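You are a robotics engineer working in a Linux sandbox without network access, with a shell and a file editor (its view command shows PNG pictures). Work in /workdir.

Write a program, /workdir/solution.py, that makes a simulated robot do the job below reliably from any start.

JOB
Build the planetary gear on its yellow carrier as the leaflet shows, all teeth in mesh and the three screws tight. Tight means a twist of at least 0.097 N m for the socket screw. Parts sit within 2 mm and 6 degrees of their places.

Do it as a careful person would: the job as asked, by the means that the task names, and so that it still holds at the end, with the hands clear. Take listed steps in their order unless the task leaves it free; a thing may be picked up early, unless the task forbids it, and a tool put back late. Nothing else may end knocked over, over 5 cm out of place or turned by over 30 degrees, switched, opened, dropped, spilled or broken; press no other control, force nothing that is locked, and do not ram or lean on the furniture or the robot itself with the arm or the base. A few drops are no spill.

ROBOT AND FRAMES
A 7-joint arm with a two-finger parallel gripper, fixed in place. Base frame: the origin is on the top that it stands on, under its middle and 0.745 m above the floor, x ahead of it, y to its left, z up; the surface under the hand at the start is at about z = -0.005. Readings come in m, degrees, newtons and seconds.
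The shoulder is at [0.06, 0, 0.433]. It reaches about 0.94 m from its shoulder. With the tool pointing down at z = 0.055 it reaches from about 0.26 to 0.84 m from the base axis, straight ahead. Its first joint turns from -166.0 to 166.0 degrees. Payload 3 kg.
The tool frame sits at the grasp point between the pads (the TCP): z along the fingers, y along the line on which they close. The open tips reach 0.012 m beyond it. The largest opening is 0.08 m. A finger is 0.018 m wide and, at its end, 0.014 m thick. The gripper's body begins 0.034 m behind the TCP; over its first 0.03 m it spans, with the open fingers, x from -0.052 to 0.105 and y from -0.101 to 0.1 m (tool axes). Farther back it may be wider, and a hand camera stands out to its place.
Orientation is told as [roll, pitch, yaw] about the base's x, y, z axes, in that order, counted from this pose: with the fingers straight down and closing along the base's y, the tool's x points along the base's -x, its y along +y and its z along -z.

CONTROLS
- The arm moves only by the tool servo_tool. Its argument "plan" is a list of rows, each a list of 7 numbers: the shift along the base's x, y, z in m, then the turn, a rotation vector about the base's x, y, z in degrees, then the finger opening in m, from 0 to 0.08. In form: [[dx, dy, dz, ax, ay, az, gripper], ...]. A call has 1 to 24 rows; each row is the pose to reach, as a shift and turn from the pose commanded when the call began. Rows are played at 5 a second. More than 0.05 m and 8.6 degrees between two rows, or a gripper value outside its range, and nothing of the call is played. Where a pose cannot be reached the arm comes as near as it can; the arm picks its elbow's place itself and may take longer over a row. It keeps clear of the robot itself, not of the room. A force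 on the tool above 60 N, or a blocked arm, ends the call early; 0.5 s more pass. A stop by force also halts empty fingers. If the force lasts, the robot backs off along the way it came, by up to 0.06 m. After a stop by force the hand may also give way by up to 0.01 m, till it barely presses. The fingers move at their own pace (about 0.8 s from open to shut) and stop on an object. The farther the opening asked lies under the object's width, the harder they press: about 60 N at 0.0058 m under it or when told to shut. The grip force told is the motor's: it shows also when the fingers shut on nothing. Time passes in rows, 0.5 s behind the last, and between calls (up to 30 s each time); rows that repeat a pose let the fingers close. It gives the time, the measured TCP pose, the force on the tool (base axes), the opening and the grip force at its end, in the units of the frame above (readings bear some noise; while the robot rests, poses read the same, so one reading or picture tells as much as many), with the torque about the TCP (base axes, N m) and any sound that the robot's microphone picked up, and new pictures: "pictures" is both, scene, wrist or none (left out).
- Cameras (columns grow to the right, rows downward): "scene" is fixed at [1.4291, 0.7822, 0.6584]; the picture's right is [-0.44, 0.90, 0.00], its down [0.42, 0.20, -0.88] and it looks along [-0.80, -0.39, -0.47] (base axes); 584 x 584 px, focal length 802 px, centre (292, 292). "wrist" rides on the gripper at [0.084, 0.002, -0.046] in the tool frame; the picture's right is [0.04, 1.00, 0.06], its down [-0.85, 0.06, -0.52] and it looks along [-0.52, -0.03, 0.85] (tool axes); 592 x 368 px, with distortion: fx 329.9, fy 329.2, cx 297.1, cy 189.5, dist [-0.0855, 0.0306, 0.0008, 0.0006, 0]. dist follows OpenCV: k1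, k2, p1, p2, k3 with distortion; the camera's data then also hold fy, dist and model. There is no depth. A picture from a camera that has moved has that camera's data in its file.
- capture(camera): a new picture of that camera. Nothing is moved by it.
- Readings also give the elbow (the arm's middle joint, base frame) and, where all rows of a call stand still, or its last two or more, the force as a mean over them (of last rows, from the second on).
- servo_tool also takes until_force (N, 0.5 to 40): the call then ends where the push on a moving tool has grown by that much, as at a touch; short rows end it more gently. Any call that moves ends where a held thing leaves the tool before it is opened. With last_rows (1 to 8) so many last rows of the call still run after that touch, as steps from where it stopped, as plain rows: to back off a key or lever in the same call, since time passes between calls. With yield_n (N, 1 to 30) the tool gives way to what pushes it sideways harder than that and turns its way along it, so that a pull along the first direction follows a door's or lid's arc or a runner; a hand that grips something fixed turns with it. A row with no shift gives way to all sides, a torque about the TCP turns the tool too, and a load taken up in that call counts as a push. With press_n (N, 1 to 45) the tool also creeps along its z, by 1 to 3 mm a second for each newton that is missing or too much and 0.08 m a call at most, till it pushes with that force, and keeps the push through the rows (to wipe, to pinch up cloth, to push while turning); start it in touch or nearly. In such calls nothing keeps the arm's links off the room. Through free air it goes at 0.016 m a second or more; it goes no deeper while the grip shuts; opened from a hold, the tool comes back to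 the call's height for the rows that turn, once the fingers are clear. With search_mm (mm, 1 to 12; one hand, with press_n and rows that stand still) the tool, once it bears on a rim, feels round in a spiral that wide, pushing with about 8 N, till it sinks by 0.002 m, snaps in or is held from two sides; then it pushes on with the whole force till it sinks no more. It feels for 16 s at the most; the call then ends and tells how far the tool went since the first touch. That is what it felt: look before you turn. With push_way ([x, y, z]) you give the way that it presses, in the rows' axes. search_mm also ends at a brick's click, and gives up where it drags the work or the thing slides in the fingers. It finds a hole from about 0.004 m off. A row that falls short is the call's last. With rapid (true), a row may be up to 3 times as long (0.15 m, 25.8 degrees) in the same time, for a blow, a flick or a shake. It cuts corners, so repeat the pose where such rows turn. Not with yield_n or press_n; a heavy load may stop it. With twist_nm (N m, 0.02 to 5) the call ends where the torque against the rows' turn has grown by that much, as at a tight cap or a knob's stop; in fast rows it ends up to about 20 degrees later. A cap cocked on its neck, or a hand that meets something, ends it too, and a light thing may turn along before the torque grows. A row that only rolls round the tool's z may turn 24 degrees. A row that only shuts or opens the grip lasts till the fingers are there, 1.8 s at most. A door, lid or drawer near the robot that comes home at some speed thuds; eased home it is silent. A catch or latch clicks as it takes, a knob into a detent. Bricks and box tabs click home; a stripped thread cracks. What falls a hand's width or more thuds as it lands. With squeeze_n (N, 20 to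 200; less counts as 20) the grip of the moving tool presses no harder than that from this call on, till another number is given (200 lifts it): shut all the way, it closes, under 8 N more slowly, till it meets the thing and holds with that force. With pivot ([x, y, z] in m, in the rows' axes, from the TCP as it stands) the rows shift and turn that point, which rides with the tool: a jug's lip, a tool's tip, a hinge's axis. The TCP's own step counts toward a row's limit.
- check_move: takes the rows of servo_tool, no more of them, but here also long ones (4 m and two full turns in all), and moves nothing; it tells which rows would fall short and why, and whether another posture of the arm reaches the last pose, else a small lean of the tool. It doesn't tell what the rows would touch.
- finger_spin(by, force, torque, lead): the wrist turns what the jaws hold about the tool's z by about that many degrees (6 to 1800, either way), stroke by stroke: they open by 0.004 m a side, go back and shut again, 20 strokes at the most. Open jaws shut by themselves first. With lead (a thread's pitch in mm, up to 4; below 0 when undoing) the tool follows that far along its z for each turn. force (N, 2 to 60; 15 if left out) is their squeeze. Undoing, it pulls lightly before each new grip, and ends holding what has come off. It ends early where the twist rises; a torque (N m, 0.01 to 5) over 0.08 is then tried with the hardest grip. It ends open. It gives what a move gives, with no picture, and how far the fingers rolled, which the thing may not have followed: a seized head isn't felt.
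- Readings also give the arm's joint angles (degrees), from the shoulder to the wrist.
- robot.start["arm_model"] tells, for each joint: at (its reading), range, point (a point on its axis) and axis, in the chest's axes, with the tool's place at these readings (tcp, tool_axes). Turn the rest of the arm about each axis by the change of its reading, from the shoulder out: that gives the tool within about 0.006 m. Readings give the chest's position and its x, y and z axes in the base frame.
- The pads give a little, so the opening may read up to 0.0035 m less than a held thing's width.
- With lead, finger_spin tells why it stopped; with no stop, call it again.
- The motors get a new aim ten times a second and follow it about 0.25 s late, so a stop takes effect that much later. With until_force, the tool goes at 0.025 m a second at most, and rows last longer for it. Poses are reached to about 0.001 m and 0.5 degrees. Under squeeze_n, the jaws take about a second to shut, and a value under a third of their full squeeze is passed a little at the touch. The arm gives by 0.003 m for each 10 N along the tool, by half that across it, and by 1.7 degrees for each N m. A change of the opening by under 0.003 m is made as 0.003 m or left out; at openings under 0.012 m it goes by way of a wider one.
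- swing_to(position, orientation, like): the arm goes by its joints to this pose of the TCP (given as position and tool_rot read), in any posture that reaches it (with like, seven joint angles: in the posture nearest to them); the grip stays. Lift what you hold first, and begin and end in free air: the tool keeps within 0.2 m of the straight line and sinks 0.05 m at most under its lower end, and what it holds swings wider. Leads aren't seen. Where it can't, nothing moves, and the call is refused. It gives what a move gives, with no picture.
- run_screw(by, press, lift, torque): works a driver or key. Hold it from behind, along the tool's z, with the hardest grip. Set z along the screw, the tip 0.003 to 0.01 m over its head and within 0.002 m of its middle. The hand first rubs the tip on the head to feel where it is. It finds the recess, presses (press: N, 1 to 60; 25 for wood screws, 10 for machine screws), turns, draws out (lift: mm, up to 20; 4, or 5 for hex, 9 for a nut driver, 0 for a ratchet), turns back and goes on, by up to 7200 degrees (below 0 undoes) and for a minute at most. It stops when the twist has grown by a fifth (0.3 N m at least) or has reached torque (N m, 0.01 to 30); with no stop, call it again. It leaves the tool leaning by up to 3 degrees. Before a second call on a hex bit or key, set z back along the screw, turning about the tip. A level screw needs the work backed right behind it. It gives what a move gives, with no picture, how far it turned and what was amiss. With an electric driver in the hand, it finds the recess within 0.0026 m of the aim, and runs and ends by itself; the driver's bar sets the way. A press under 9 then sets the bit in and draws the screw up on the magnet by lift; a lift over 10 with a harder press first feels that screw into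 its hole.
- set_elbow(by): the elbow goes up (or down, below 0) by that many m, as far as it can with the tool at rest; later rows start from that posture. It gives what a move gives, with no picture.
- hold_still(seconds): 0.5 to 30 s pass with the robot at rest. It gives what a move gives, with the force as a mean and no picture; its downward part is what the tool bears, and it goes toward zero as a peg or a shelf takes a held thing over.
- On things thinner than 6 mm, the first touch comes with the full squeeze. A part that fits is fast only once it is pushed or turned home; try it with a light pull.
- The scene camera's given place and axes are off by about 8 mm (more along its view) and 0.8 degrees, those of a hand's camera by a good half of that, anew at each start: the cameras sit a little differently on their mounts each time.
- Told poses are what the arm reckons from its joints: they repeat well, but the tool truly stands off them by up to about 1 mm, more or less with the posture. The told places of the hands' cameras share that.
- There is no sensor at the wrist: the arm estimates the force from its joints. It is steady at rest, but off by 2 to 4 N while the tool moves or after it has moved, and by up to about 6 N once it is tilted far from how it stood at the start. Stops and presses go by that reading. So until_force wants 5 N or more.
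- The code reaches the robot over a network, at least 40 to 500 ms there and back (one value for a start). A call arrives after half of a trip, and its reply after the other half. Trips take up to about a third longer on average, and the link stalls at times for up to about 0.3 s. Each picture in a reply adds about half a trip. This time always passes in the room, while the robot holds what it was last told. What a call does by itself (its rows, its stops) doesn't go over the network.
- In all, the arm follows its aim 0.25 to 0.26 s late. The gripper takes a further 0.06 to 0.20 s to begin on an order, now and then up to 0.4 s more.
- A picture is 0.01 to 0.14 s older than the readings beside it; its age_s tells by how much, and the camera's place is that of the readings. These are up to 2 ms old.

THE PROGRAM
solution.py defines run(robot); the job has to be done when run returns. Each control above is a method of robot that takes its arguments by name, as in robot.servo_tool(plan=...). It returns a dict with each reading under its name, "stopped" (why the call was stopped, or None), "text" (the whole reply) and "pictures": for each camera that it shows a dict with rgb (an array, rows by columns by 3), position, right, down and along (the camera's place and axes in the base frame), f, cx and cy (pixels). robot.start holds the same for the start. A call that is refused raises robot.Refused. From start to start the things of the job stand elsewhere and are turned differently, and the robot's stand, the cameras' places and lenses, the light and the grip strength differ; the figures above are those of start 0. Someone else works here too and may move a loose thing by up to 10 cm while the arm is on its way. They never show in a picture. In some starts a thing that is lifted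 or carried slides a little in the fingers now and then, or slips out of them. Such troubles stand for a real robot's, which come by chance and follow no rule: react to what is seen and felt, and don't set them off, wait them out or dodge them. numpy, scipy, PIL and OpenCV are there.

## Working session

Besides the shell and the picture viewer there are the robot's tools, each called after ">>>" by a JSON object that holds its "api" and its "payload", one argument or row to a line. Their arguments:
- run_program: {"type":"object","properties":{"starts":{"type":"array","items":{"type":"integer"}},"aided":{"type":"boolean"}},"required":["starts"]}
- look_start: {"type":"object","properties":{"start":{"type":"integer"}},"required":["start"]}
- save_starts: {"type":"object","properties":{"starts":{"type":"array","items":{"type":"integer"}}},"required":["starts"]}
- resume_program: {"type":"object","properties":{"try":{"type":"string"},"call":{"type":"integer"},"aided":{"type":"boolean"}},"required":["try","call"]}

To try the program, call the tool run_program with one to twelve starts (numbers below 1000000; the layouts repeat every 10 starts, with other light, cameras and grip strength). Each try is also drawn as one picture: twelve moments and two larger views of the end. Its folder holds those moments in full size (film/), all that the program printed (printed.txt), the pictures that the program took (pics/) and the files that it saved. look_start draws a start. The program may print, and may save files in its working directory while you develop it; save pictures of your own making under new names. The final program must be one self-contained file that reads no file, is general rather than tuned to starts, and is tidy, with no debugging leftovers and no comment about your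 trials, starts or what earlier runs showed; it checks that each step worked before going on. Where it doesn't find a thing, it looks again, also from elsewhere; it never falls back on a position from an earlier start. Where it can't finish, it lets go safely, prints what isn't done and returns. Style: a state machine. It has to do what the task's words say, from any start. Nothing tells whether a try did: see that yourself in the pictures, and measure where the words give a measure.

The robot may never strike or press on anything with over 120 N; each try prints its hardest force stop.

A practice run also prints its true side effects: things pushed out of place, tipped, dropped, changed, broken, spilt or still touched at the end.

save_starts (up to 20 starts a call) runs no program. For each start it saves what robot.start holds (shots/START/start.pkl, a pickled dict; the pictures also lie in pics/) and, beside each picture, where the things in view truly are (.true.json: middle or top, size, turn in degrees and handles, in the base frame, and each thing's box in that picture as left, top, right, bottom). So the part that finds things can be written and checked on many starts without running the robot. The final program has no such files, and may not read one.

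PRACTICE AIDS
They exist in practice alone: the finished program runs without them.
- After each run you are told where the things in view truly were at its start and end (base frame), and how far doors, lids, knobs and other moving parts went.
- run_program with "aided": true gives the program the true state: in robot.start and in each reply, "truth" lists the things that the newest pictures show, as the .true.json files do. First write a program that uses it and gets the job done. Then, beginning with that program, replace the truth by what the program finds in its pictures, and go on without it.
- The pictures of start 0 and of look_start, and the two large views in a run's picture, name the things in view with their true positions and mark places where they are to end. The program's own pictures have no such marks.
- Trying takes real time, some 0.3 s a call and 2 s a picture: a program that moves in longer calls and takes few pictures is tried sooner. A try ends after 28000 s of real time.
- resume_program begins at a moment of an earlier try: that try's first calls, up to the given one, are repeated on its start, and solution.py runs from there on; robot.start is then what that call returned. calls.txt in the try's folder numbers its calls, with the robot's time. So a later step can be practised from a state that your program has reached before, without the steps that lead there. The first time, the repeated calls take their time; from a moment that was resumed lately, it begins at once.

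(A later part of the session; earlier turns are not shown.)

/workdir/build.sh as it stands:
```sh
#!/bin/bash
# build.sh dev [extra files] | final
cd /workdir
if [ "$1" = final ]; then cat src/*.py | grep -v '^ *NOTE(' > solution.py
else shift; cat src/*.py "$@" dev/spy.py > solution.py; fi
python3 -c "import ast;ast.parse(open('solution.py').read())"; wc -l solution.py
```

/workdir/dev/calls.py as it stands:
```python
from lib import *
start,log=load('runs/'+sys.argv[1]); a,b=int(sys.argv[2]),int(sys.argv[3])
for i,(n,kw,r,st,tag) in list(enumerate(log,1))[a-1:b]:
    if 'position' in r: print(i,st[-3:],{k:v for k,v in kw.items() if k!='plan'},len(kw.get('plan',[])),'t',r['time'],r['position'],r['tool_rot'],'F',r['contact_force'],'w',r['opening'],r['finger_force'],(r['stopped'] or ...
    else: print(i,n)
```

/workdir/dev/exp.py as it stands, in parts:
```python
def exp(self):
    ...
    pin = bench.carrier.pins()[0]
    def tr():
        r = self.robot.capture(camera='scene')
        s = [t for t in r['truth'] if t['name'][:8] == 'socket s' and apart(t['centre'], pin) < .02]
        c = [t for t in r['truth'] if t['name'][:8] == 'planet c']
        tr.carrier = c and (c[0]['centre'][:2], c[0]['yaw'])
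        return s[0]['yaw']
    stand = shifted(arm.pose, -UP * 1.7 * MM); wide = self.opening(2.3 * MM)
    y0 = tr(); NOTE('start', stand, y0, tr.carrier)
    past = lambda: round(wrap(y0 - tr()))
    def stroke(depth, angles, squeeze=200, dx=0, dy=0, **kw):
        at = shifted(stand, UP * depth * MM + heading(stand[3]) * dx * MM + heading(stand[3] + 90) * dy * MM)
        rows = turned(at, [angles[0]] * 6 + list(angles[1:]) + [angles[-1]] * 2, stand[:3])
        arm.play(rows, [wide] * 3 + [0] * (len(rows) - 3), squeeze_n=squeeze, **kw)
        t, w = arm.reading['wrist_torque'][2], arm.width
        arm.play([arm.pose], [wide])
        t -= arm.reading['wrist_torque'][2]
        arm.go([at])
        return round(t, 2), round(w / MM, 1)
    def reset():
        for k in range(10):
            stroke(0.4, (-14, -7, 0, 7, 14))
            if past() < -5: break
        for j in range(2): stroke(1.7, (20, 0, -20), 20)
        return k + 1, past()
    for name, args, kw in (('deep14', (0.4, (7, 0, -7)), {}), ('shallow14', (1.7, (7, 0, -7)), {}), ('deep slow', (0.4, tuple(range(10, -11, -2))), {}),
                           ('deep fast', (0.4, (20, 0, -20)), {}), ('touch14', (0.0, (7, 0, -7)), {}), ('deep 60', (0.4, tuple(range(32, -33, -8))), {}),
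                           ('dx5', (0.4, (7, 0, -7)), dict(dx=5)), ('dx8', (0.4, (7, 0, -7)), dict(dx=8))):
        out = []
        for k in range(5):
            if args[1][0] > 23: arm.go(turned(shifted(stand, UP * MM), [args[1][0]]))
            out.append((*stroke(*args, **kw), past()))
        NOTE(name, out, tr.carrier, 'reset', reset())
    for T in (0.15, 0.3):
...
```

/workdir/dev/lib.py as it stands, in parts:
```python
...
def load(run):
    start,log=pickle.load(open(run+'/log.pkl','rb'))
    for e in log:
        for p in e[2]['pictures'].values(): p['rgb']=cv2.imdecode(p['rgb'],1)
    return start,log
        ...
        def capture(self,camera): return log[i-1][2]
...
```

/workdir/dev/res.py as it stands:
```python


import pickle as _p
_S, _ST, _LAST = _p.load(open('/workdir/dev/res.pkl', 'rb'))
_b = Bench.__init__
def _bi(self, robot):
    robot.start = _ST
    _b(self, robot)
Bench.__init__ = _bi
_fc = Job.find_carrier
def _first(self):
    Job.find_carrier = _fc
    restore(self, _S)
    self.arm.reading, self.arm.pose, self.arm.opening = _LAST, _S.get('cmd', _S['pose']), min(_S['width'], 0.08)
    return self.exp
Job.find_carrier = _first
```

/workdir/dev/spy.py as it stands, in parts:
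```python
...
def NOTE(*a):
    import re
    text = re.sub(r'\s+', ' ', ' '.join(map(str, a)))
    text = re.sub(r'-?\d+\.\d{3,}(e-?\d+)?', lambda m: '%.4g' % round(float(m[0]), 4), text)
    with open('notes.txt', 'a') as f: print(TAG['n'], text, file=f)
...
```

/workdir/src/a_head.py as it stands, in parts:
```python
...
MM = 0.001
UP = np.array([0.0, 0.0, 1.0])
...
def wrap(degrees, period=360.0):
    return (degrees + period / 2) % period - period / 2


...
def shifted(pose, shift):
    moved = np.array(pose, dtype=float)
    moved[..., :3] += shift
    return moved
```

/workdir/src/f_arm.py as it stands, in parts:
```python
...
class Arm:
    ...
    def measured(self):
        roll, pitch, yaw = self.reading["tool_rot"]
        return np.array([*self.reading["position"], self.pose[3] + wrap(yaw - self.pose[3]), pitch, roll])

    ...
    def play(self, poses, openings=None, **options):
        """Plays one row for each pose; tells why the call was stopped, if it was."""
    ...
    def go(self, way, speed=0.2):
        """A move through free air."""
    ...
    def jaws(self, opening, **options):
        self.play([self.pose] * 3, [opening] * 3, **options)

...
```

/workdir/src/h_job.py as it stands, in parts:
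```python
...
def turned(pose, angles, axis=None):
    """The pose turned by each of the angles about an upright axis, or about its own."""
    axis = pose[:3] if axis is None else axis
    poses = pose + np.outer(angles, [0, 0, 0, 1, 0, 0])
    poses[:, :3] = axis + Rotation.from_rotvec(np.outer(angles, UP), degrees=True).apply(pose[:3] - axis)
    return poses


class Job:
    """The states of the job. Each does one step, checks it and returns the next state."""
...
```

>>> {"api": "resume_program", "payload": {
  "try": "016_start26",
  "call": 538,
  "aided": true
}}

```text
start 26: the program ran to its end; ended at 976 s after 1 calls; force stops 0; side effects: none; picture: runs/019_start26/film.png
truly, at the start (base frame, m): thrust washer middle [0.411, -0.129, 0.014], turned -149.0 degrees; thrust washer middle [0.37, -0.082, 0.014], turned 47.0 degrees; thrust washer middle [0.329, -0.035, 0.014], turned -156.0 degrees; needle bearing middle [0.379, -0.173, 0.012], turned -171.0 degrees; needle bearing middle [0.335, -0.142, 0.012], turned -140.0 degrees; needle bearing middle [0.271, -0.057, 0.012], turned -137.0 degrees; planet gear middle [0.32, -0.218, 0.012], turned -59.0 degrees; planet gear middle [0.27, -0.163, 0.012], turned 165.0 degrees; planet gear middle [0.235, -0.108, 0.012], turned -11.0 degrees; spacer collar middle [0.272, -0.252, 0.016], turned 41.0 degrees; spacer collar middle [0.231, -0.204, 0.016], turned 80.0 degrees; spacer collar middle [0.19, -0.157, 0.016], turned 41.0 degrees; thrust button middle [0.283, 0.06, -0.002], turned 36.0 degrees; sun gear middle [0.428, -0.032, 0.023], turned 40.0 degrees; ring gear middle [0.722, 0.158, 0.005], turned 18.0 degrees; keeper plate middle [0.558, 0.316, 0.004], turned 45.0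 degrees
truly, at the end (base frame, m): thrust washer middle [0.514, 0.106, 0.015], turned 50.0 degrees; thrust washer middle [0.567, 0.12, 0.015], turned 168.0 degrees; planet gear middle [0.529, 0.159, 0.026], turned -39.0 degrees; planet gear middle [0.513, 0.107, 0.026], turned -136.0 degrees; planet gear middle [0.567, 0.12, 0.026], turned 7.0 degrees; spacer collar middle [0.514, 0.106, 0.039], turned 40.0 degrees; spacer collar middle [0.567, 0.12, 0.039], turned 73.0 degrees; thrust button middle [0.537, 0.128, 0.013], turned 20.0 degrees; sun gear middle [0.537, 0.129, 0.046], turned 44.0 degrees; ring gear middle [0.536, 0.129, 0.024], turned 40.0 degrees; keeper plate middle [0.535, 0.136, 0.054], turned 14.0 degrees; socket screw middle [0.529, 0.16, 0.047], turned 140.0 degrees; planet carrier middle [0.537, 0.129, 0.02], turned 14.0 degrees; leaflet middle [0.367, 0.39, 0.131], turned 44.0 degrees; key block middle [0.754, 0.365, 0.017], turned 49.0 degrees; gear parts board middle [0.301, -0.143, 0.004], turned 41.0 degrees
CRASH
```

```bash
cd /workdir; tail -3 runs/019_start26/notes.txt | cut -c1-900; python3 - <<'EOF'
s=open('dev/exp.py').read()
s=s.replace("r = self.robot.capture(camera='scene')","r = self.robot.capture(camera='wrist')").replace("    y0 = tr();","    self.robot.capture(camera='scene')\n    y0 = tr();").replace("return s[0]['yaw']","return s[0]['yaw'] if s else np.nan").replace("round(wrap(y0 - tr()))","wrap(y0 - tr())")
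open('dev/exp.py','w').write(s)
EOF
./build.sh dev dev/res.py dev/exp.py
```

```text
1 Traceback (most recent call last): File "solution.py", line 1588, in run _run(Spy()) ~~~~^^^^^^^ File "solution.py", line 1500, in run state = state() File "solution.py", line 1535, in exp y0 = tr(); NOTE('start', stand, y0, tr.carrier) File "solution.py", line 1533, in tr return s[0]['yaw'] ~^^^ IndexError: list index out of range 
1 cpu 1
1625 solution.py
```

>>> {"api": "resume_program", "payload": {
  "try": "016_start26",
  "call": 538,
  "aided": true
}}

```text
start 26: the program ran to its end; ended at 2061 s after 686 calls; force stops 0; side effects: none; picture: runs/020_start26/film.png
truly, at the start (base frame, m): thrust washer middle [0.411, -0.129, 0.014], turned -149.0 degrees; thrust washer middle [0.37, -0.082, 0.014], turned 47.0 degrees; thrust washer middle [0.329, -0.035, 0.014], turned -156.0 degrees; needle bearing middle [0.379, -0.173, 0.012], turned -171.0 degrees; needle bearing middle [0.335, -0.142, 0.012], turned -140.0 degrees; needle bearing middle [0.271, -0.057, 0.012], turned -137.0 degrees; planet gear middle [0.32, -0.218, 0.012], turned -59.0 degrees; planet gear middle [0.27, -0.163, 0.012], turned 165.0 degrees; planet gear middle [0.235, -0.108, 0.012], turned -11.0 degrees; spacer collar middle [0.272, -0.252, 0.016], turned 41.0 degrees; spacer collar middle [0.231, -0.204, 0.016], turned 80.0 degrees; spacer collar middle [0.19, -0.157, 0.016], turned 41.0 degrees; thrust button middle [0.283, 0.06, -0.002], turned 36.0 degrees; sun gear middle [0.428, -0.032, 0.023], turned 40.0 degrees; ring gear middle [0.722, 0.158, 0.005], turned 18.0 degrees; keeper plate middle [0.558, 0.316, 0.004], turned 45.0 degrees
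truly, at the end (base frame, m): planet gear middle [0.53, 0.16, 0.026], turned -40.0 degrees; planet gear middle [0.514, 0.107, 0.026], turned -136.0 degrees; planet gear middle [0.568, 0.12, 0.026], turned 7.0 degrees; spacer collar middle [0.515, 0.107, 0.039], turned 39.0 degrees; spacer collar middle [0.569, 0.12, 0.039], turned 73.0 degrees; sun gear middle [0.537, 0.13, 0.046], turned 43.0 degrees; ring gear middle [0.538, 0.129, 0.024], turned 39.0 degrees; keeper plate middle [0.535, 0.137, 0.054], turned 14.0 degrees; socket screw middle [0.53, 0.16, 0.047], turned 126.0 degrees; socket screw middle [0.777, 0.345, 0.012], turned -106.0 degrees; socket screw middle [0.753, 0.366, 0.012], turned -145.0 degrees; planet carrier middle [0.538, 0.129, 0.02], turned 14.0 degrees; leaflet middle [0.367, 0.39, 0.131], turned 44.0 degrees; hex key middle [0.712, 0.402, 0.052], turned 49.0 degrees; key block middle [0.754, 0.365, 0.017], turned 49.0 degrees; gear parts board middle [0.301, -0.143, 0.004], turned 41.0 degrees
Not done: 2 x socket screw not fitted; screw 1 not tight; screw 2 not tight; screw 3 not tight
```

```bash
cd /workdir; grep -v " ! " runs/020_start26/notes.txt | cut -c1-260
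```

```text
2 start [ 0.5293 0.1593 0.0647 103.9 0. 0. ] 140.0 ([0.537, 0.129], 14.0)
37 deep14 [(0.04, 7.8, 10.0), (-0.02, 7.8, 11.0), (-0.01, 7.8, 12.0), (0.06, 7.8, 13.0), (0.05, 7.8, 15.0)] ([0.537, 0.129], 14.0) reset (2, 13.0)
68 shallow14 [(0.05, 7.8, 13.0), (0.07, 7.8, 14.0), (-0.01, 7.0, 14.0), (0.05, 7.0, 14.0), (0.0, 7.8, 14.0)] ([0.537, 0.129], 14.0) reset (1, 11.0)
99 deep slow [(0.11, 7.8, 12.0), (0.06, 7.8, 13.0), (0.05, 7.8, 13.0), (0.16, 7.8, 13.0), (0.06, 7.8, 14.0)] ([0.537, 0.129], 14.0) reset (1, 12.0)
134 deep fast [(0.01, 7.8, 20.0), (0.03, 7.8, 21.0), (0.09, 7.8, 22.0), (-0.05, 7.8, 25.0), (-0.06, 7.8, 25.0)] ([0.537, 0.129], 14.0) reset (2, 12.0)
169 touch14 [(0.04, 7.8, 13.0), (0.08, 7.8, 14.0), (0.0, 7.8, 15.0), (0.06, 7.8, 16.0), (0.02, 7.8, 17.0)] ([0.537, 0.129], 14.0) reset (2, 10.0)
221 deep 60 [(0.15, 8.2, 22.0), (0.02, 8.2, 23.0), (0.02, 8.2, 24.0), (-0.09, 8.2, 26.0), (0.14, 7.8, 27.0)] ([0.537, 0.128], 14.0) reset (5, 12.0)
241 TROUBLE row 1 steps farther than a row can; nothing moved
288 calibrated [ 0.0013 0.0028 -0.0064 -0.0005 0.0066 0.0074] Carrier(centre=array([0.537 , 0.1284, 0.0124]), turn=103.8, scale=0.9412) [-0.0005 -0.0184 0.0193]
288 stock socket screw [0.7533 0.3671 0.018 ] 0.8
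288 stock socket screw [0.7783 0.3459 0.018 ] 0.8
291 stock socket screw [0.7533 0.3671 0.018 ] 0.91
291 stock socket screw [0.7783 0.3459 0.018 ] 0.86
291 key [Post(top=array([0.7121, 0.4022, 0.0972]), radius=0.0094, bore=-1.0), Box(centre=array([0.7121, 0.4022, 0.0972]), half=array([0.0115, 0.0312, 0.0115]), axes=array([[ 0.755 , 0.6557, 0. ], [-0.6557, 0.755 , 0. ], [ 0. , 0. , 1. ]]))] leaflet Box(centre=
294 carrier 0.115 0 (array([-0.111 , 0.0678, -0.0917]), 0.0115)
298 keeper 1.716
301 proud 0.0526
308 wound -0.05 0.007 42.9 -0.1079
313 wound 0.04 0.0078 43.0 -0.3079
318 wound 0.16 0.0078 42.8 -0.3079
323 wound 0.05 0.0078 43.2 -0.4079
328 wound 0.14 0.007 42.7 -0.1079
333 wound 0.14 0.0078 42.5 -0.2079
338 wound 0.1 0.007 43.3 -0.1079
343 wound 0.11 0.007 42.5 -0.2079
348 wound 0.22 0.007 43.5 -0.5079
353 wound 0.3 0.0078 43.1 -0.1079
358 wound 0.13 0.007 43.2 -0.2079
363 wound 0.12 0.0078 42.7 -0.3079
364 TROUBLE the screw does not get tight
387 stock socket screw [0.7538 0.366 0.018 ] 0.79
387 stock socket screw [0.7775 0.346 0.0215] 0.78
399 swing [ 0.8019 0.0942 0.3424 105. 40. 0. ] [ 0.7303 0.3817 0.2 135. 40. 0. ]
403 stock socket screw [0.7538 0.366 0.018 ] 0.91
403 stock socket screw [0.7775 0.346 0.0215] 0.85
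403 key [Post(top=array([0.7121, 0.4022, 0.0972]), radius=0.0094, bore=-1.0), Box(centre=array([0.7121, 0.4022, 0.0972]), half=array([0.0115, 0.0312, 0.0115]), axes=array([[ 0.755 , 0.6557, 0. ], [-0.6557, 0.755 , 0. ], [ 0. , 0. , 1. ]]))] leaflet Box(centre=
406 carrier 0.115 0 (array([-0.6039, -0.1576, -0.2025]), 0.0198)
410 keeper 1.615
413 proud 0.2526
420 wound 0.1 0.007 43.0 -0.1306
425 wound 0.2 0.007 42.9 -0.0306
430 wound 0.21 0.0078 42.9 -0.1306
435 wound 0.34 0.0078 43.3 0.1694
440 wound 0.18 0.0078 43.0 0.1694
445 wound 0.21 0.0078 43.2 -0.0306
450 wound 0.28 0.0078 42.3 -0.0306
455 wound 0.05 0.0078 43.0 -0.0306
460 wound 0.19 0.0078 43.0 -0.1306
465 wound 0.32 0.007 43.3 -0.0306
470 wound 0.26 0.0078 43.3 -0.0306
475 wound 0.2 0.0078 42.7 0.0694
476 TROUBLE the screw does not get tight
499 stock socket screw [0.7538 0.3672 0.018 ] 0.8
499 stock socket screw [0.7788 0.3459 0.018 ] 0.75
502 stock socket screw [0.7538 0.3672 0.018 ] 0.91
502 stock socket screw [0.7775 0.3459 0.0215] 0.84
502 key [Post(top=array([0.7121, 0.4022, 0.0972]), radius=0.0094, bore=-1.0), Box(centre=array([0.7121, 0.4022, 0.0972]), half=array([0.0115, 0.0312, 0.0115]), axes=array([[ 0.755 , 0.6557, 0. ], [-0.6557, 0.755 , 0. ], [ 0. , 0. , 1. ]]))] leaflet Box(centre=
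505 carrier 0.115 0 (array([-0.6108, 0.0015, -0.042 ]), 0.0045)
509 keeper 1.716
512 proud 0.3526
521 proud -0.1474
528 wound 0.26 0.007 43.4 -0.2363
533 wound 0.2 0.007 43.2 -0.1363
538 wound 0.17 0.007 42.6 -0.2363
543 wound 0.2 0.007 43.0 0.0637
548 wound 0.19 0.007 43.2 0.1637
553 wound 0.23 0.007 43.2 -0.0363
558 wound 0.13 0.007 43.3 0.0637
563 wound 0.15 0.007 43.1 0.0637
568 wound 0.15 0.007 43.1 -0.0363
573 wound 0.23 0.007 43.5 0.1637
578 wound 0.11 0.0078 43.3 -0.2363
583 wound 0.24 0.007 43.0 0.0637
584 TROUBLE the screw does not get tight
607 stock socket screw [0.7785 0.346 0.018 ] 0.78
607 stock socket screw [0.7535 0.366 0.018 ] 0.76
610 stock socket screw [0.7535 0.366 0.018 ] 0.9
610 stock socket screw [0.7773 0.346 0.0215] 0.86
610 key [Post(top=array([0.7121, 0.4022, 0.0972]), radius=0.0094, bore=-1.0), Box(centre=array([0.7121, 0.4022, 0.0972]), half=array([0.0115, 0.0312, 0.0115]), axes=array([[ 0.755 , 0.6557, 0. ], [-0.6557, 0.755 , 0. ], [ 0. , 0. , 1. ]]))] leaflet Box(centre=
613 carrier 0.115 0 (array([-0.2573, 0.1004, -0.103 ]), -0.0022)
617 keeper 1.915
620 proud -0.1474
627 wound 0.26 0.007 43.1 0.134
632 wound 0.23 0.007 42.8 -0.066
637 wound 0.16 0.007 42.7 0.034
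642 wound 0.18 0.007 43.3 0.034
647 wound 0.12 0.0078 42.8 -0.066
652 wound 0.14 0.007 43.3 -0.066
657 wound 0.09 0.007 42.9 0.034
662 wound 0.25 0.007 42.4 0.134
667 wound 0.27 0.007 43.2 0.034
672 wound 0.24 0.0078 42.8 0.234
677 wound 0.17 0.007 42.8 -0.166
682 wound 0.33 0.0078 42.8 -0.066
683 TROUBLE the screw does not get tight
685 cpu 34
```

```bash
cd /workdir && cat >> dev/spy.py <<'EOF'
if hasattr(Job, 'exp'):
    _exp = Job.exp
    def _guard(self):
        try: return _exp(self)
        except Exception as e: raise SystemError(e)
    Job.exp = _guard
EOF
python3 - <<'EOF'
s=open('dev/exp.py').read()
i=s.index("    for name, args")
s=s[:i]+'''    at = shifted(stand, UP * 0.4 * MM)
    arm.go(turned(at, [35])); arm.jaws(0, squeeze_n=200)
    out = []
    for a in range(32, -38, -3):
        arm.play(turned(at, [a]))
        out.append((a, arm.reading['wrist_torque'][2], round(arm.width / MM, 1), past() if a % 2 == 0 else ''))
    NOTE('scan', out)
    arm.jaws(wide)
    for squeeze in (wide, 0):
      for T in (0.15, 0.25, 0.35):
        out = []
        for step in (3, 8, 20):
            arm.go(turned(at, [32])); arm.jaws(squeeze, squeeze_n=200)
            s = arm.play(turned(at, np.arange(32 - step, -33, -step)), twist_nm=T)
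            t, w, a = arm.reading['wrist_torque'][2], arm.width, arm.measured[3] - stand[3]
            arm.play([arm.pose], [wide])
            out.append((step, bool(s), round(a), round(t - arm.reading['wrist_torque'][2], 2), round(w / MM, 1), '' if squeeze else past()))
            if s: last = s
        NOTE('twist', squeeze, T, out)
    NOTE(last)
Job.exp = exp
'''
open('dev/exp.py','w').write(s)
EOF
./build.sh dev dev/res.py dev/exp.py
```

```text
1636 solution.py
```

>>> {"api": "resume_program", "payload": {
  "try": "016_start26",
  "call": 538,
  "aided": true
}}

```text
start 26: the program ran to its end; ended at 1145 s after 122 calls; force stops 0; side effects: none; picture: runs/021_start26/film.png
truly, at the start (base frame, m): thrust washer middle [0.411, -0.129, 0.014], turned -149.0 degrees; thrust washer middle [0.37, -0.082, 0.014], turned 47.0 degrees; thrust washer middle [0.329, -0.035, 0.014], turned -156.0 degrees; needle bearing middle [0.379, -0.173, 0.012], turned -171.0 degrees; needle bearing middle [0.335, -0.142, 0.012], turned -140.0 degrees; needle bearing middle [0.271, -0.057, 0.012], turned -137.0 degrees; planet gear middle [0.32, -0.218, 0.012], turned -59.0 degrees; planet gear middle [0.27, -0.163, 0.012], turned 165.0 degrees; planet gear middle [0.235, -0.108, 0.012], turned -11.0 degrees; spacer collar middle [0.272, -0.252, 0.016], turned 41.0 degrees; spacer collar middle [0.231, -0.204, 0.016], turned 80.0 degrees; spacer collar middle [0.19, -0.157, 0.016], turned 41.0 degrees; thrust button middle [0.283, 0.06, -0.002], turned 36.0 degrees; sun gear middle [0.428, -0.032, 0.023], turned 40.0 degrees; ring gear middle [0.722, 0.158, 0.005], turned 18.0 degrees; keeper plate middle [0.558, 0.316, 0.004], turned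 45.0 degrees
truly, at the end (base frame, m): thrust washer middle [0.529, 0.159, 0.015], turned -104.0 degrees; thrust washer middle [0.567, 0.12, 0.015], turned 168.0 degrees; planet gear middle [0.529, 0.159, 0.026], turned -39.0 degrees; planet gear middle [0.513, 0.107, 0.026], turned -136.0 degrees; planet gear middle [0.567, 0.12, 0.026], turned 7.0 degrees; spacer collar middle [0.529, 0.16, 0.039], turned 61.0 degrees; spacer collar middle [0.514, 0.106, 0.039], turned 40.0 degrees; spacer collar middle [0.567, 0.12, 0.039], turned 73.0 degrees; sun gear middle [0.537, 0.129, 0.046], turned 44.0 degrees; ring gear middle [0.536, 0.128, 0.024], turned 40.0 degrees; keeper plate middle [0.535, 0.136, 0.054], turned 14.0 degrees; socket screw middle [0.529, 0.159, 0.047], turned 117.0 degrees; planet carrier middle [0.537, 0.129, 0.02], turned 14.0 degrees; leaflet middle [0.367, 0.39, 0.131], turned 44.0 degrees; key block middle [0.754, 0.365, 0.017], turned 49.0 degrees; gear parts board middle [0.301, -0.143, 0.004], turned 41.0 degrees
Not done: 2 x socket screw not fitted; screw 1 not tight; screw 2 not tight; screw 3 not tight
```

```bash
cd /workdir; grep -v " ! " runs/021_start26/notes.txt | cut -c1-700
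```

```text
2 start [ 0.5293 0.1593 0.0647 103.9 0. 0. ] 140.0 ([0.537, 0.129], 14.0)
40 scan [(32, 0.14, 8.2, 2.0), (29, 0.14, 8.2, ''), (26, 0.2, 8.2, 5.0), (23, 0.06, 8.2, ''), (20, 0.08, 8.2, 6.0), (17, 0.16, 8.2, ''), (14, 0.1, 8.2, 6.0), (11, 0.24, 7.8, ''), (8, 0.07, 7.8, 6.0), (5, 0.16, 7.8, ''), (2, 0.3, 7.8, 7.0), (-1, 0.17, 7.8, ''), (-4, 0.08, 7.8, 9.0), (-7, 0.26, 7.8, ''), (-10, 0.19, 7.8, 12.0), (-13, 0.11, 7.8, ''), (-16, 0.1, 7.8, 13.0), (-19, 0.07, 7.8, ''), (-22, 0.13, 8.2, 15.0), (-25, 0.04, 8.2, ''), (-28, 0.04, 8.2, 17.0), (-31, 0.22, 8.2, ''), (-34, 0.08, 8.2, 18.0), (-37, 0.2, 8.2, '')]
53 twist 0.014 0.15 [(3, False, -31, 0.0, 14.0, ''), (8, False, -32, 0.0, 14.0, ''), (20, False, -29, 0.06, 14.0, '')]
65 twist 0.014 0.25 [(3, False, -31, 0.0, 14.0, ''), (8, False, -32, 0.0, 14.0, ''), (20, False, -29, 0.03, 14.0, '')]
77 twist 0.014 0.35 [(3, False, -31, 0.0, 14.0, ''), (8, False, -32, -0.01, 14.0, ''), (20, False, -28, 0.02, 14.0, '')]
92 twist 0 0.15 [(3, True, 30, -0.06, 8.2, 19.0), (8, True, 31, 0.03, 8.2, 19.0), (20, True, 30, -0.02, 8.2, 19.0)]
107 twist 0 0.25 [(3, True, 26, -0.04, 8.2, 20.0), (8, False, -32, 0.13, 8.2, 21.0), (20, True, -23, -0.02, 7.8, 21.0)]
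122 twist 0 0.35 [(3, True, 15, -0.06, 8.2, 22.0), (8, False, -32, 0.14, 8.2, 23.0), (20, False, -28, 0.0, 7.8, 23.0)]
122 stopped in row 6: the torque grew by the amount asked; the commanded pose is now the measured one
122 cpu 1
```

```bash
cd /workdir && for s in 22 24 27; do echo == $s; awk '/===== socket/{f=1} f' runs/016_start$s/notes.txt | grep -v "stock\|wound\|key \[\|swing" | cut -c1-130 | head -42; done
```

```text
== 22
543 ===== socket screw 0
543 plan 4.658 Hold(pitch=44, twist=0) [ 0.3576 0.756 0.0304 -60. 44. 0. ]
549 measure socket screw [0.3561 0.7584 0.0226] moved [-0.4184 0.46 1.295 ] bias [-0.1205] support 1.06
549  turn 0.0 1.0
549 replan 4.64 Hold(pitch=44, twist=0) [ 0.3572 0.7564 0.0317 -60. 44. 0. ]
553 grasped 8.882 [ 0.028 0.5548 0.044 -0.2 -0.3 -0.2 ] [-1.45 0.53 1.99]
555 fitting 0.7239 [ 0.3068 0.4673 0.0755 72.31 44. 0. ] 0.0
558 carrier 0.115 0 None
561 carrier 0.115 20 (array([ 0.1709, -0.0388, 0.6187]), 0.1002)
565 inserted True [-0.0679 0.3193 0.7114 0.0903 -0.1 0. ] [ 1.4 -1.3 1.9]
570 carrier 0.115 0 (array([0.0383, 0.1634, 0.1359]), -0.035)
573 carrier 0.115 0 (array([-0.3008, -0.0464, -0.4542]), -0.0361)
577 keeper 1.346
580 proud 5.385
604 proud 0.0851
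667 TROUBLE the screw does not get tight
688 ! look_down_at {'would fall short': 'row 6, 7, 8, 9, 10, 11 (row 6: the arm is stretched; short by 0.006 m and 2.0 degrees; an
689 ! look_down_at {'would fall short': 'row 7, 8, 9, 10, 11, 12, 13 (row 7: the arm is stretched; short by 0.015 m and 4.0 degree
690 ! look_down_at {'would fall short': 'row 7, 8, 9, 10, 11, 12, 13, 14, 15 (row 7: the arm is stretched; short by 0.016 m and 4.
691 ! look_down_at {'would fall short': 'row 7, 8, 9, 10, 11, 12, 13, 14, 15, 16, 17, 18 (row 7: the arm is stretched; short by 0.
692 ! look_down_at {'would fall short': 'row 6, 7, 8, 9, 10, 11, 12, 13, 14, 15, 16, 17, 18, 19 (row 6: the arm is stretched; shor
702 carrier 0.115 0 (array([-0.8965, 0.1971, -0.1216]), -0.162)
706 keeper 1.346
709 proud -0.1149
772 TROUBLE the screw does not get tight
793 ! look_down_at {'would fall short': 'row 6, 7, 8, 9, 10, 11 (row 6: the arm is stretched; short by 0.007 m and 2.0 degrees; an
794 ! look_down_at {'would fall short': 'row 6, 7, 8, 9, 10, 11, 12, 13 (row 6: the arm is stretched; short by 0.004 m and 1.0 deg
795 ! look_down_at {'would fall short': 'row 7, 8, 9, 10, 11, 12, 13, 14, 15, 16 (row 7: the arm is stretched; short by 0.015 m an
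796 ! look_down_at {'would fall short': 'row 7, 8, 9, 10, 11, 12, 13, 14, 15, 16, 17, 18 (row 7: the arm is stretched; short by 0.
797 ! look_down_at {'would fall short': 'row 6, 7, 8, 9, 10, 11, 12, 13, 14, 15, 16, 17, 18, 19, 20 (row 6: the arm is stretched; 
807 carrier 0.115 0 (array([-0.4433, 0.1386, -0.095 ]), -0.0271)
811 keeper 1.246
814 proud 0.2851
877 TROUBLE the screw does not get tight
898 ! look_down_at {'would fall short': 'row 6, 7, 8, 9, 10, 11 (row 6: the arm is stretched; short by 0.007 m and 2.0 degrees; an
899 ! look_down_at {'would fall short': 'row 6, 7, 8, 9, 10, 11, 12, 13, 14 (row 6: the arm is stretched; short by 0.006 m and 2.0
900 ! look_down_at {'would fall short': 'row 6, 7, 8, 9, 10, 11, 12, 13, 14, 15, 16 (row 6: the arm is stretched; short by 0.003 m
901 ! look_down_at {'would fall short': 'row 7, 8, 9, 10, 11, 12, 13, 14, 15, 16, 17, 18 (row 7: the arm is stretched; short by 0.
902 ! look_down_at {'would fall short': 'row 6, 7, 8, 9, 10, 11, 12, 13, 14, 15, 16, 17, 18, 19 (row 6: the arm is stretched; shor
912 carrier 0.115 0 (array([-0.6594, -0.4294, -0.1591]), -0.0554)
916 keeper 1.346
919 proud -0.1149
== 24
736 ===== socket screw 0
736 plan 4.696 Hold(pitch=38, twist=0) [ 0.6343 0.5851 0.0298 -84. 38. 0. ]
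742 measure socket screw [0.6345 0.585 0.022 ] moved [ 0.249 -0.808 1.925] bias [0.1034] support 0.83
742  turn 0.0 1.0
742 replan 4.502 Hold(pitch=38, twist=0) [ 0.6345 0.5843 0.0317 -84. 38. 0. ]
746 grasped 8.572 [-1.726 -1.674 -3.424 -1.1 0.3 -0.8 ] [ 0.02 -2.22 0.68]
748 fitting 0.5918 [ 0.4955 0.321 0.0737 -1.013 38. 0. ] 0.0
751 carrier 0.115 0 None
754 carrier 0.115 20 (array([-0.2369, 0.2755, 0.1591]), 0.0559)
758 inserted True [-1.635 -1.399 8.462 -1.287 0.3 -0.8 ] [-1. -0.3 0.1]
759 ! run stopped in row 2: it sank and bears again, or is held from two sides; {}
759 searched it sank and bears again, or is h [ 0.1651 0.2007 -0.8378 -1.187 0.3 -0.8 ]
764 carrier 0.115 0 None
767 carrier 0.115 20 (array([-0.4162, -1.158, 0.1321]), -0.7921)
770 carrier 0.115 0 (array([ 0.2255, -0.3722, -0.006 ]), -0.0985)
774 keeper 1.454
777 proud 5.901
805 proud 0.1005
868 TROUBLE the screw does not get tight
897 carrier 0.115 0 (array([-0.0217, -0.459 , -0.3505]), -0.158)
901 keeper 1.354
904 proud 0.2005
967 TROUBLE the screw does not get tight
996 carrier 0.115 0 (array([ 0.1479, -0.0366, -0.2672]), -0.063)
1000 keeper 1.454
1003 proud 0.0005
1066 TROUBLE the screw does not get tight
1095 carrier 0.115 0 (array([ 0.3845, -0.3358, -0.2596]), -0.1063)
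1099 keeper 1.354
1102 proud 0.3005
1111 proud 0.1005
1174 TROUBLE the screw does not get tight
1203 carrier 0.115 0 (array([ 0.3653, -0.1397, -0.4615]), -0.0589)
1207 keeper 1.254
1210 proud -5.099
1212 TROUBLE the screw is not in its hole
1214 cpu 548
== 27
479 ===== socket screw 0
479 plan 0.8727 Hold(pitch=0, twist=0) [-0.0034 0.3735 0.03 60. 0. 0. ]
485 measure socket screw [-0.0034 0.3742 0.0214] moved [ 0.0343 0.6264 -1.989] bias [0.2033] support 0.5
485  turn 0.0 1.0
485 replan 0.6575 Hold(pitch=0, twist=0) [-0.0034 0.3742 0.028 60. 0. 0. ]
489 grasped 8.586 [-0.2924 -0.0742 -0.0926 -0.2 -0.1 -0.2 ] [-0.3 1.79 -1.23]
491 fitting 0.3204 [ 0.3516 0.3057 0.0747 50.31 0. 0. ] 0.0
494 carrier 0.115 0 (array([-0.117 , -0.0666, 0.0615]), -0.0116)
498 inserted True [-0.1418 -0.411 -1.36 -0.1122 -0.3 -0.3 ] [-0.3 1.9 -0.6]
503 carrier 0.115 0 (array([-0.5411, -0.3906, -0.0056]), 0.127)
506 carrier 0.115 0 (array([-0.0345, 0.1023, -0.0198]), 0.0115)
510 keeper 1.825
513 proud 6.051
539 proud -0.1494
602 TROUBLE the screw does not get tight
631 carrier 0.115 0 (array([-0.2462, -0.1326, -0.0347]), 0.0616)
634 ! feel stopped in row 6: the force on the tool passed its limit at 60 N (the {}
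634 TROUBLE a move was stopped (stopped in row 6: the force on the tool passed its limit at 60 N (the readings are from after the 
655 ! look_down_at {'would fall short': 'row 17, 18, 19, 20, 21 (row 17: joint 1 at its end (1 is at the shoulder); short by 0.012
656 ! look_down_at {'would fall short': 'row 17, 18, 19, 20, 21, 22, 23 (row 17: joint 1 at its end (1 is at the shoulder); short 
657 ! look_down_at {'would fall short': 'row 17, 18, 19, 20, 21, 22, 23, 24 (row 17: joint 1 at its end (1 is at the shoulder); sh
658 ! look_down_at {'would fall short': 'row 16, 17, 18, 19, 20, 21, 22, 23, 24 (row 16: joint 1 at its end (1 is at the shoulder)
659 ! look_down_at {'would fall short': 'row 15, 16, 17, 18, 19, 20, 21, 22, 23, 24 (row 15: joint 1 at its end (1 is at the shoul
669 carrier 0.115 0 (array([ 0.1592, -0.2417, 0.1244]), 0.0529)
673 keeper 1.625
676 proud -0.1494
739 TROUBLE the screw does not get tight
768 carrier 0.115 0 (array([-0.0429, -0.0198, -0.1764]), 0.1243)
772 keeper 1.525
775 proud 0.1506
838 TROUBLE the screw does not get tight
867 carrier 0.115 0 (array([ 0.0151, -0.2641, 0.0685]), 0.0257)
871 keeper 1.525
874 proud -0.1494
892 twists [0.14 0.12 0.1 ]
893 ===== socket screw 1
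893 plan 1.175 Hold(pitch=0, twist=0) [-0.0006 0.3388 0.03 54. 0. 0. ]
899 measure socket screw [-0.0001 0.3394 0.0211] moved [ 0.5088 0.5694 -2.335] bias [0.1045] support 0.58
899  turn 0.0 1.0
899 replan 1.148 Hold(pitch=0, twist=0) [-0.0001 0.3394 0.0276 54. 0. 0. ]
903 grasped 8.976 [0.1312 0.1963 0.5532 0. 0. 0.2 ] [1.17 1.45 0.53]
905 fitting 0.5702 [ 0.2906 0.3063 0.0747 -30.62 0. 0. ] 0.0
```

```bash
cd /workdir && python3 dev/calls.py 016_start27 633 636 | cut -c1-230; python3 dev/calls.py 016_start24 743 747 | cut -c1-230;  python3 dev/calls.py 016_start24 1206 1214 | cut -c1-230; cd dev; python3 - <<'EOF'
from lib import *
start,log=pickle.load(open('../runs/016_start27/log.pkl','rb'))
print(np.array(log[633][1]['plan']), log[633][2]['stopped'])
start,log=pickle.load(open('../runs/016_start24/log.pkl','rb'))
for i in (743,744): print(np.array(log[i][1]['plan']), log[i][2]['stopped'])
print([ (i,np.round(e[4]['carrier'][0],3)) for i,e in enumerate(log,1) if e[4] and e[4]['carrier']][::25])
EOF
```

```text
633 ['go', 'follow', 'play'] {} 4 t 1132.9 [0.3496, 0.3039, 0.0816] [-0.3, -0.1, 40.9] F [1.0, 0.7, -0.4] w 0.0154 0.1 
634 ['feel', 'follow', 'play'] {'until_force': 6} 7 t 1134.8 [0.3495, 0.3037, 0.069] [-0.3, -0.1, 40.8] F [0.3, 1.9, -0.9] w 0.0154 0.0 stopped in row 6: the force on the tool passed its
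635 ['go', 'follow', 'play'] {} 9 t 1137.4 [0.3494, 0.3042, 0.1531] [-0.3, -0.2, 40.9] F [1.8, 1.5, -1.4] w 0.0154 0.1 
636 ['let_go', 'jaws', 'play'] {} 3 t 1139.8 [0.3494, 0.3042, 0.1529] [-0.3, -0.2, 40.9] F [1.7, 1.3, -1.4] w 0.0801 0.1 
743 ['go', 'follow', 'play'] {} 3 t 1292.5 [0.6369, 0.5455, 0.0763] [-0.9, 38.0, -85.2] F [-0.5, -2.2, 0.1] w 0.0475 0.0 
744 ['feel', 'follow', 'play'] {'until_force': 7} 13 t 1295.7 [0.633, 0.5831, 0.0388] [-0.8, 38.3, -85.1] F [-0.3, -2.7, 0.0] w 0.0154 0.0 
745 ['feel', 'follow', 'play'] {'until_force': 7} 5 t 1297.4 [0.6328, 0.5825, 0.028] [-0.9, 38.3, -85.1] F [-0.1, -2.3, 0.6] w 0.0154 0.0 
746 ['grasp', 'jaws', 'play'] {'squeeze_n': 40} 3 t 1299.0 [0.6328, 0.5826, 0.0283] [-0.8, 38.3, -85.1] F [0.2, -2.5, 0.7] w 0.008 36.8 
747 ['go', 'follow', 'play'] {} 6 t 1300.8 [0.6322, 0.5827, 0.05] [-1.0, 38.0, -85.2] F [0.7, -1.3, -2.4] w 0.008 36.5 
1206 ['feel', 'follow', 'play'] {'until_force': 6} 7 t 2060.7 [0.5151, 0.3395, 0.0656] [-0.1, 0.1, -28.3] F [-0.3, 0.9, 4.5] w 0.0135 0.1 stopped in row 6: the force on the tool changed by
1207 ['go', 'follow', 'play'] {} 4 t 2062.1 [0.5146, 0.3399, 0.0794] [-0.1, 0.1, -28.3] F [-0.5, 0.7, 0.9] w 0.0135 0.1 
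1208 ['go', 'follow', 'play'] {} 3 t 2063.3 [0.5146, 0.34, 0.0815] [-0.1, 0.1, -28.3] F [-0.5, 1.6, 0.1] w 0.0135 0.1 
1209 ['gauge_screw', 'jaws', 'play'] {'squeeze_n': 20} 3 t 2065.0 [0.5147, 0.34, 0.0815] [-0.1, 0.1, -28.8] F [-0.1, 1.7, 0.4] w 0.0 35.7 
1210 ['feel', 'follow', 'play'] {'until_force': 6} 6 t 2066.8 [0.5147, 0.3399, 0.0661] [-0.1, 0.1, -28.8] F [-0.4, 1.7, 2.6] w 0.0 35.4 
1211 ['go', 'follow', 'play'] {} 3 t 2068.0 [0.5143, 0.3399, 0.0693] [-0.1, 0.1, -28.8] F [-0.7, 1.0, -0.4] w 0.0 35.8 
1212 ['gauge_screw', 'jaws', 'play'] {} 3 t 2069.4 [0.5144, 0.3398, 0.0692] [-0.1, 0.1, -28.8] F [-0.6, 1.0, -0.5] w 0.0141 0.1 
1213 ['go', 'follow', 'play'] {} 10 t 2072.1 [0.5147, 0.34, 0.1562] [-0.1, 0.1, -28.8] F [-0.1, 0.1, 0.5] w 0.0141 0.0 
1214 ['let_go', 'jaws', 'play'] {} 3 t 2073.9 [0.5146, 0.3402, 0.1561] [-0.1, 0.1, -28.8] F [0.0, 0.0, 0.5] w 0.08 0.1 
[[ 0.      0.     -0.0022  0.      0.      0.      0.0148]
 [ 0.      0.     -0.0061  0.      0.      0.      0.0148]
 [ 0.      0.     -0.01    0.      0.      0.      0.0148]
 [ 0.      0.     -0.0139  0.      0.      0.      0.0148]
 [ 0.      0.     -0.0178  0.      0.      0.      0.0148]
 [ 0.      0.     -0.02    0.      0.      0.      0.0148]
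 [ 0.      0.     -0.02    0.      0.      0.      0.0148]] stopped in row 6: the force on the tool passed its limit at 60 N (the readings are from after the stop); the commanded pose is now the measured one
[[-0.0002  0.0019 -0.0019  0.      0.      0.      0.0163]
 [-0.0005  0.0052 -0.0053  0.      0.      0.      0.0163]
 [-0.0009  0.0086 -0.0087  0.      0.      0.      0.0163]
 [-0.0013  0.0119 -0.0121  0.      0.      0.      0.0163]
 [-0.0016  0.0153 -0.0155  0.      0.      0.      0.0163]
 [-0.002   0.0187 -0.0189  0.      0.      0.      0.0163]
 [-0.0023  0.022  -0.0223  0.      0.      0.      0.0163]
 [-0.0027  0.0254 -0.0257  0.      0.      0.      0.0163]
 [-0.003   0.0288 -0.0291  0.      0.      0.      0.0163]
 [-0.0034  0.0321 -0.0325  0.      0.      0.      0.0163]
 [-0.0037  0.0355 -0.0359  0.      0.      0.      0.0163]
 [-0.0039  0.0373 -0.0378  0.      0.      0.      0.0163]
 [-0.0039  0.0373 -0.0378  0.      0.      0.      0.0163]] None
[[ 0.      0.     -0.0018  0.      0.      0.      0.0163]
 [ 0.      0.     -0.0052  0.      0.      0.      0.0163]
 [ 0.      0.     -0.0085  0.      0.      0.      0.0163]
 [ 0.      0.     -0.0103  0.      0.      0.      0.0163]
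 [ 0.      0.     -0.0103  0.      0.      0.      0.0163]] None
[(6, array([0.457, 0.314, 0.015])), (87, array([0.457, 0.319, 0.014])), (242, array([0.459, 0.322, 0.014])), (344, array([0.459, 0.323, 0.014])), (433, array([0.459, 0.323, 0.014])), (534, array([0.459, 0.323, 0.014])), (672, array([0.46 , 0.323, 0.014])), (891, array([0.465, 0.328, 0.014])), (1191, array([0.487, 0.356, 0.014]))]
```

```bash
cd /workdir/dev; python3 - <<'EOF'
from lib import *
start,log=pickle.load(open('../runs/016_start24/log.pkl','rb'))
print([ (i,*np.round(e[4]['carrier'][0][:2]*1000,1),round(e[4]['carrier'][1],1)) for i,e in enumerate(log,1) if e[4] and e[4]['carrier'] and i>740 and 'look_at_carrier' in e[3]])
for i in list(range(781,803,4))+list(range(809,870,5))+list(range(1115,1175,10)):
    r=log[i-1][2]; print(i,log[i-1][3][-2],r['position'],r['tool_rot'],r['contact_force'],r['opening'],r['finger_force'])
for i in (513,514,515): print(log[i-1][0],log[i-1][3][-5:],log[i-1][1].get('plan',[0])[-1],log[i-1][2]['text'][:330])
EOF
```

```text
[(751, 463.1, 321.5, -1.0), (754, 463.1, 321.5, -1.0), (764, 462.8, 321.8, -1.0), (767, 462.8, 321.8, -1.0), (770, 462.4, 320.7, -1.7), (897, 465.2, 328.4, -15.8), (996, 466.0, 331.9, -23.7), (1095, 466.8, 333.3, -26.0), (1203, 486.7, 355.8, -28.5)]
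781 run_down [0.4946, 0.3194, 0.0674] [0.1, -0.3, -30.1] [-0.9, 0.2, 0.7] 0.0144 0.1
785 run_down [0.494, 0.3189, 0.0669] [0.0, 0.0, -30.0] [-1.4, 1.9, 0.7] 0.0143 0.0
789 run_down [0.4944, 0.3186, 0.0671] [0.1, -0.1, -30.0] [-1.0, 0.6, 2.3] 0.0137 0.0
793 run_down [0.4941, 0.3188, 0.0667] [-0.1, 0.0, -29.9] [-1.8, -0.2, 1.0] 0.0141 0.0
797 run_down [0.494, 0.3188, 0.0667] [0.1, 0.0, -29.8] [2.3, -0.1, 1.2] 0.0135 0.0
801 run_down [0.4945, 0.3193, 0.0668] [0.2, 0.2, -30.1] [-0.7, -1.1, -1.4] 0.0139 0.2
809 tighten [0.4943, 0.3191, 0.0678] [-0.1, 0.0, -8.4] [1.5, 1.0, 2.3] 0.0072 45.7
814 tighten [0.4944, 0.319, 0.0681] [-0.1, 0.0, -8.6] [-0.4, -1.1, 4.3] 0.007 45.6
819 tighten [0.4943, 0.319, 0.068] [0.1, -0.2, -8.8] [0.2, -0.6, 0.3] 0.007 45.9
824 tighten [0.4942, 0.3193, 0.068] [-0.1, -0.2, -8.5] [-0.3, -0.4, 0.9] 0.007 45.7
829 tighten [0.4942, 0.3197, 0.0677] [0.0, 0.0, -8.9] [-1.9, 0.5, 2.4] 0.0072 46.0
834 tighten [0.4946, 0.3194, 0.068] [0.0, -0.1, -8.8] [0.1, 1.2, 2.2] 0.007 45.7
839 tighten [0.494, 0.3195, 0.0681] [-0.1, -0.1, -8.7] [-4.1, -0.7, 2.9] 0.007 46.0
844 tighten [0.4944, 0.3196, 0.0672] [-0.1, -0.1, -8.7] [0.4, -1.3, 1.4] 0.0076 45.4
849 tighten [0.4943, 0.3195, 0.0672] [-0.1, -0.2, -8.9] [-0.7, 0.7, 1.9] 0.0076 46.3
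854 tighten [0.4945, 0.3195, 0.0673] [0.1, 0.2, -8.7] [-0.6, -1.8, -0.1] 0.0076 45.9
859 tighten [0.4945, 0.3196, 0.0676] [0.1, -0.1, -9.1] [-2.3, 2.6, 2.6] 0.0074 46.0
864 tighten [0.4942, 0.3196, 0.0679] [0.0, -0.2, -8.8] [-0.8, 1.1, -0.3] 0.0072 46.2
869 follow [0.4941, 0.3192, 0.1559] [0.0, -0.2, -8.9] [-0.6, 0.5, -1.2] 0.0141 0.0
1115 tighten [0.4956, 0.3189, 0.0673] [0.0, 0.1, -33.1] [-0.2, -0.6, 2.0] 0.008 46.4
1125 tighten [0.4956, 0.3188, 0.0671] [0.0, 0.0, -32.8] [-1.2, -1.9, 1.0] 0.008 46.0
1135 tighten [0.4949, 0.3192, 0.0668] [-0.1, 0.0, -32.9] [-1.4, 1.3, 2.9] 0.008 46.0
1145 tighten [0.4953, 0.3188, 0.0677] [-0.1, 0.1, -33.0] [0.6, 1.0, 3.7] 0.008 45.9
1155 tighten [0.4955, 0.3187, 0.0677] [-0.1, 0.0, -32.9] [-1.3, 1.7, 1.6] 0.0074 46.1
1165 tighten [0.4959, 0.3175, 0.0679] [0.0, 0.0, -32.9] [-0.8, -1.4, 4.6] 0.0068 45.3
check_move ['run', 'carry', 'travel', 'reaches'] [0.02055900350572859, -8.128382386862754e-05, -0.02617327790933098, 0.002125801036663322, 0.19998930598219938, -0.48772419704291, 0.0] every row is in reach
servo_tool ['carry', 'travel', 'go', 'follow', 'play'] [0.02055900350572859, -8.128382386862754e-05, -0.02617327790933098, 0.002125801036663322, 0.19998930598219938, -0.48772419704291, 0.0] time: 910.6
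position: [0.4588, 0.3227, 0.1094]
tool_rot: [-0.1, 0.4, -1.2]
contact_force: [-1.2, 0.4, -0.6]
wrist_torque: [0.0, -0.17, 0.11]
opening: 0.0139
finger_force: 46.1
joint angles: [79.8, 39.7, -35.0, 127.7, 51.6, 28.2, 4.5]
elbow: [0.1519, 0.2407, 0.633]
joints allow a turn about the tool's z of: [120.0, -290.0]
chest 
servo_tool ['run', 'insert', 'go', 'follow', 'play'] [0.0, 0.0, -0.012198927991399142, 0.0, 0.0, 0.0, 0.0] time: 912.0
position: [0.4604, 0.3235, 0.1042]
tool_rot: [-0.1, 0.3, -1.2]
contact_force: [0.0, 1.9, 12.8]
wrist_torque: [-0.09, -0.05, 0.03]
opening: 0.0139
finger_force: 45.8
joint angles: [78.9, 40.6, -34.1, 127.0, 52.1, 27.8, 4.2]
elbow: [0.1551, 0.244, 0.6291]
joints allow a turn about the tool's z of: [120.0, -290.0]
chest
```

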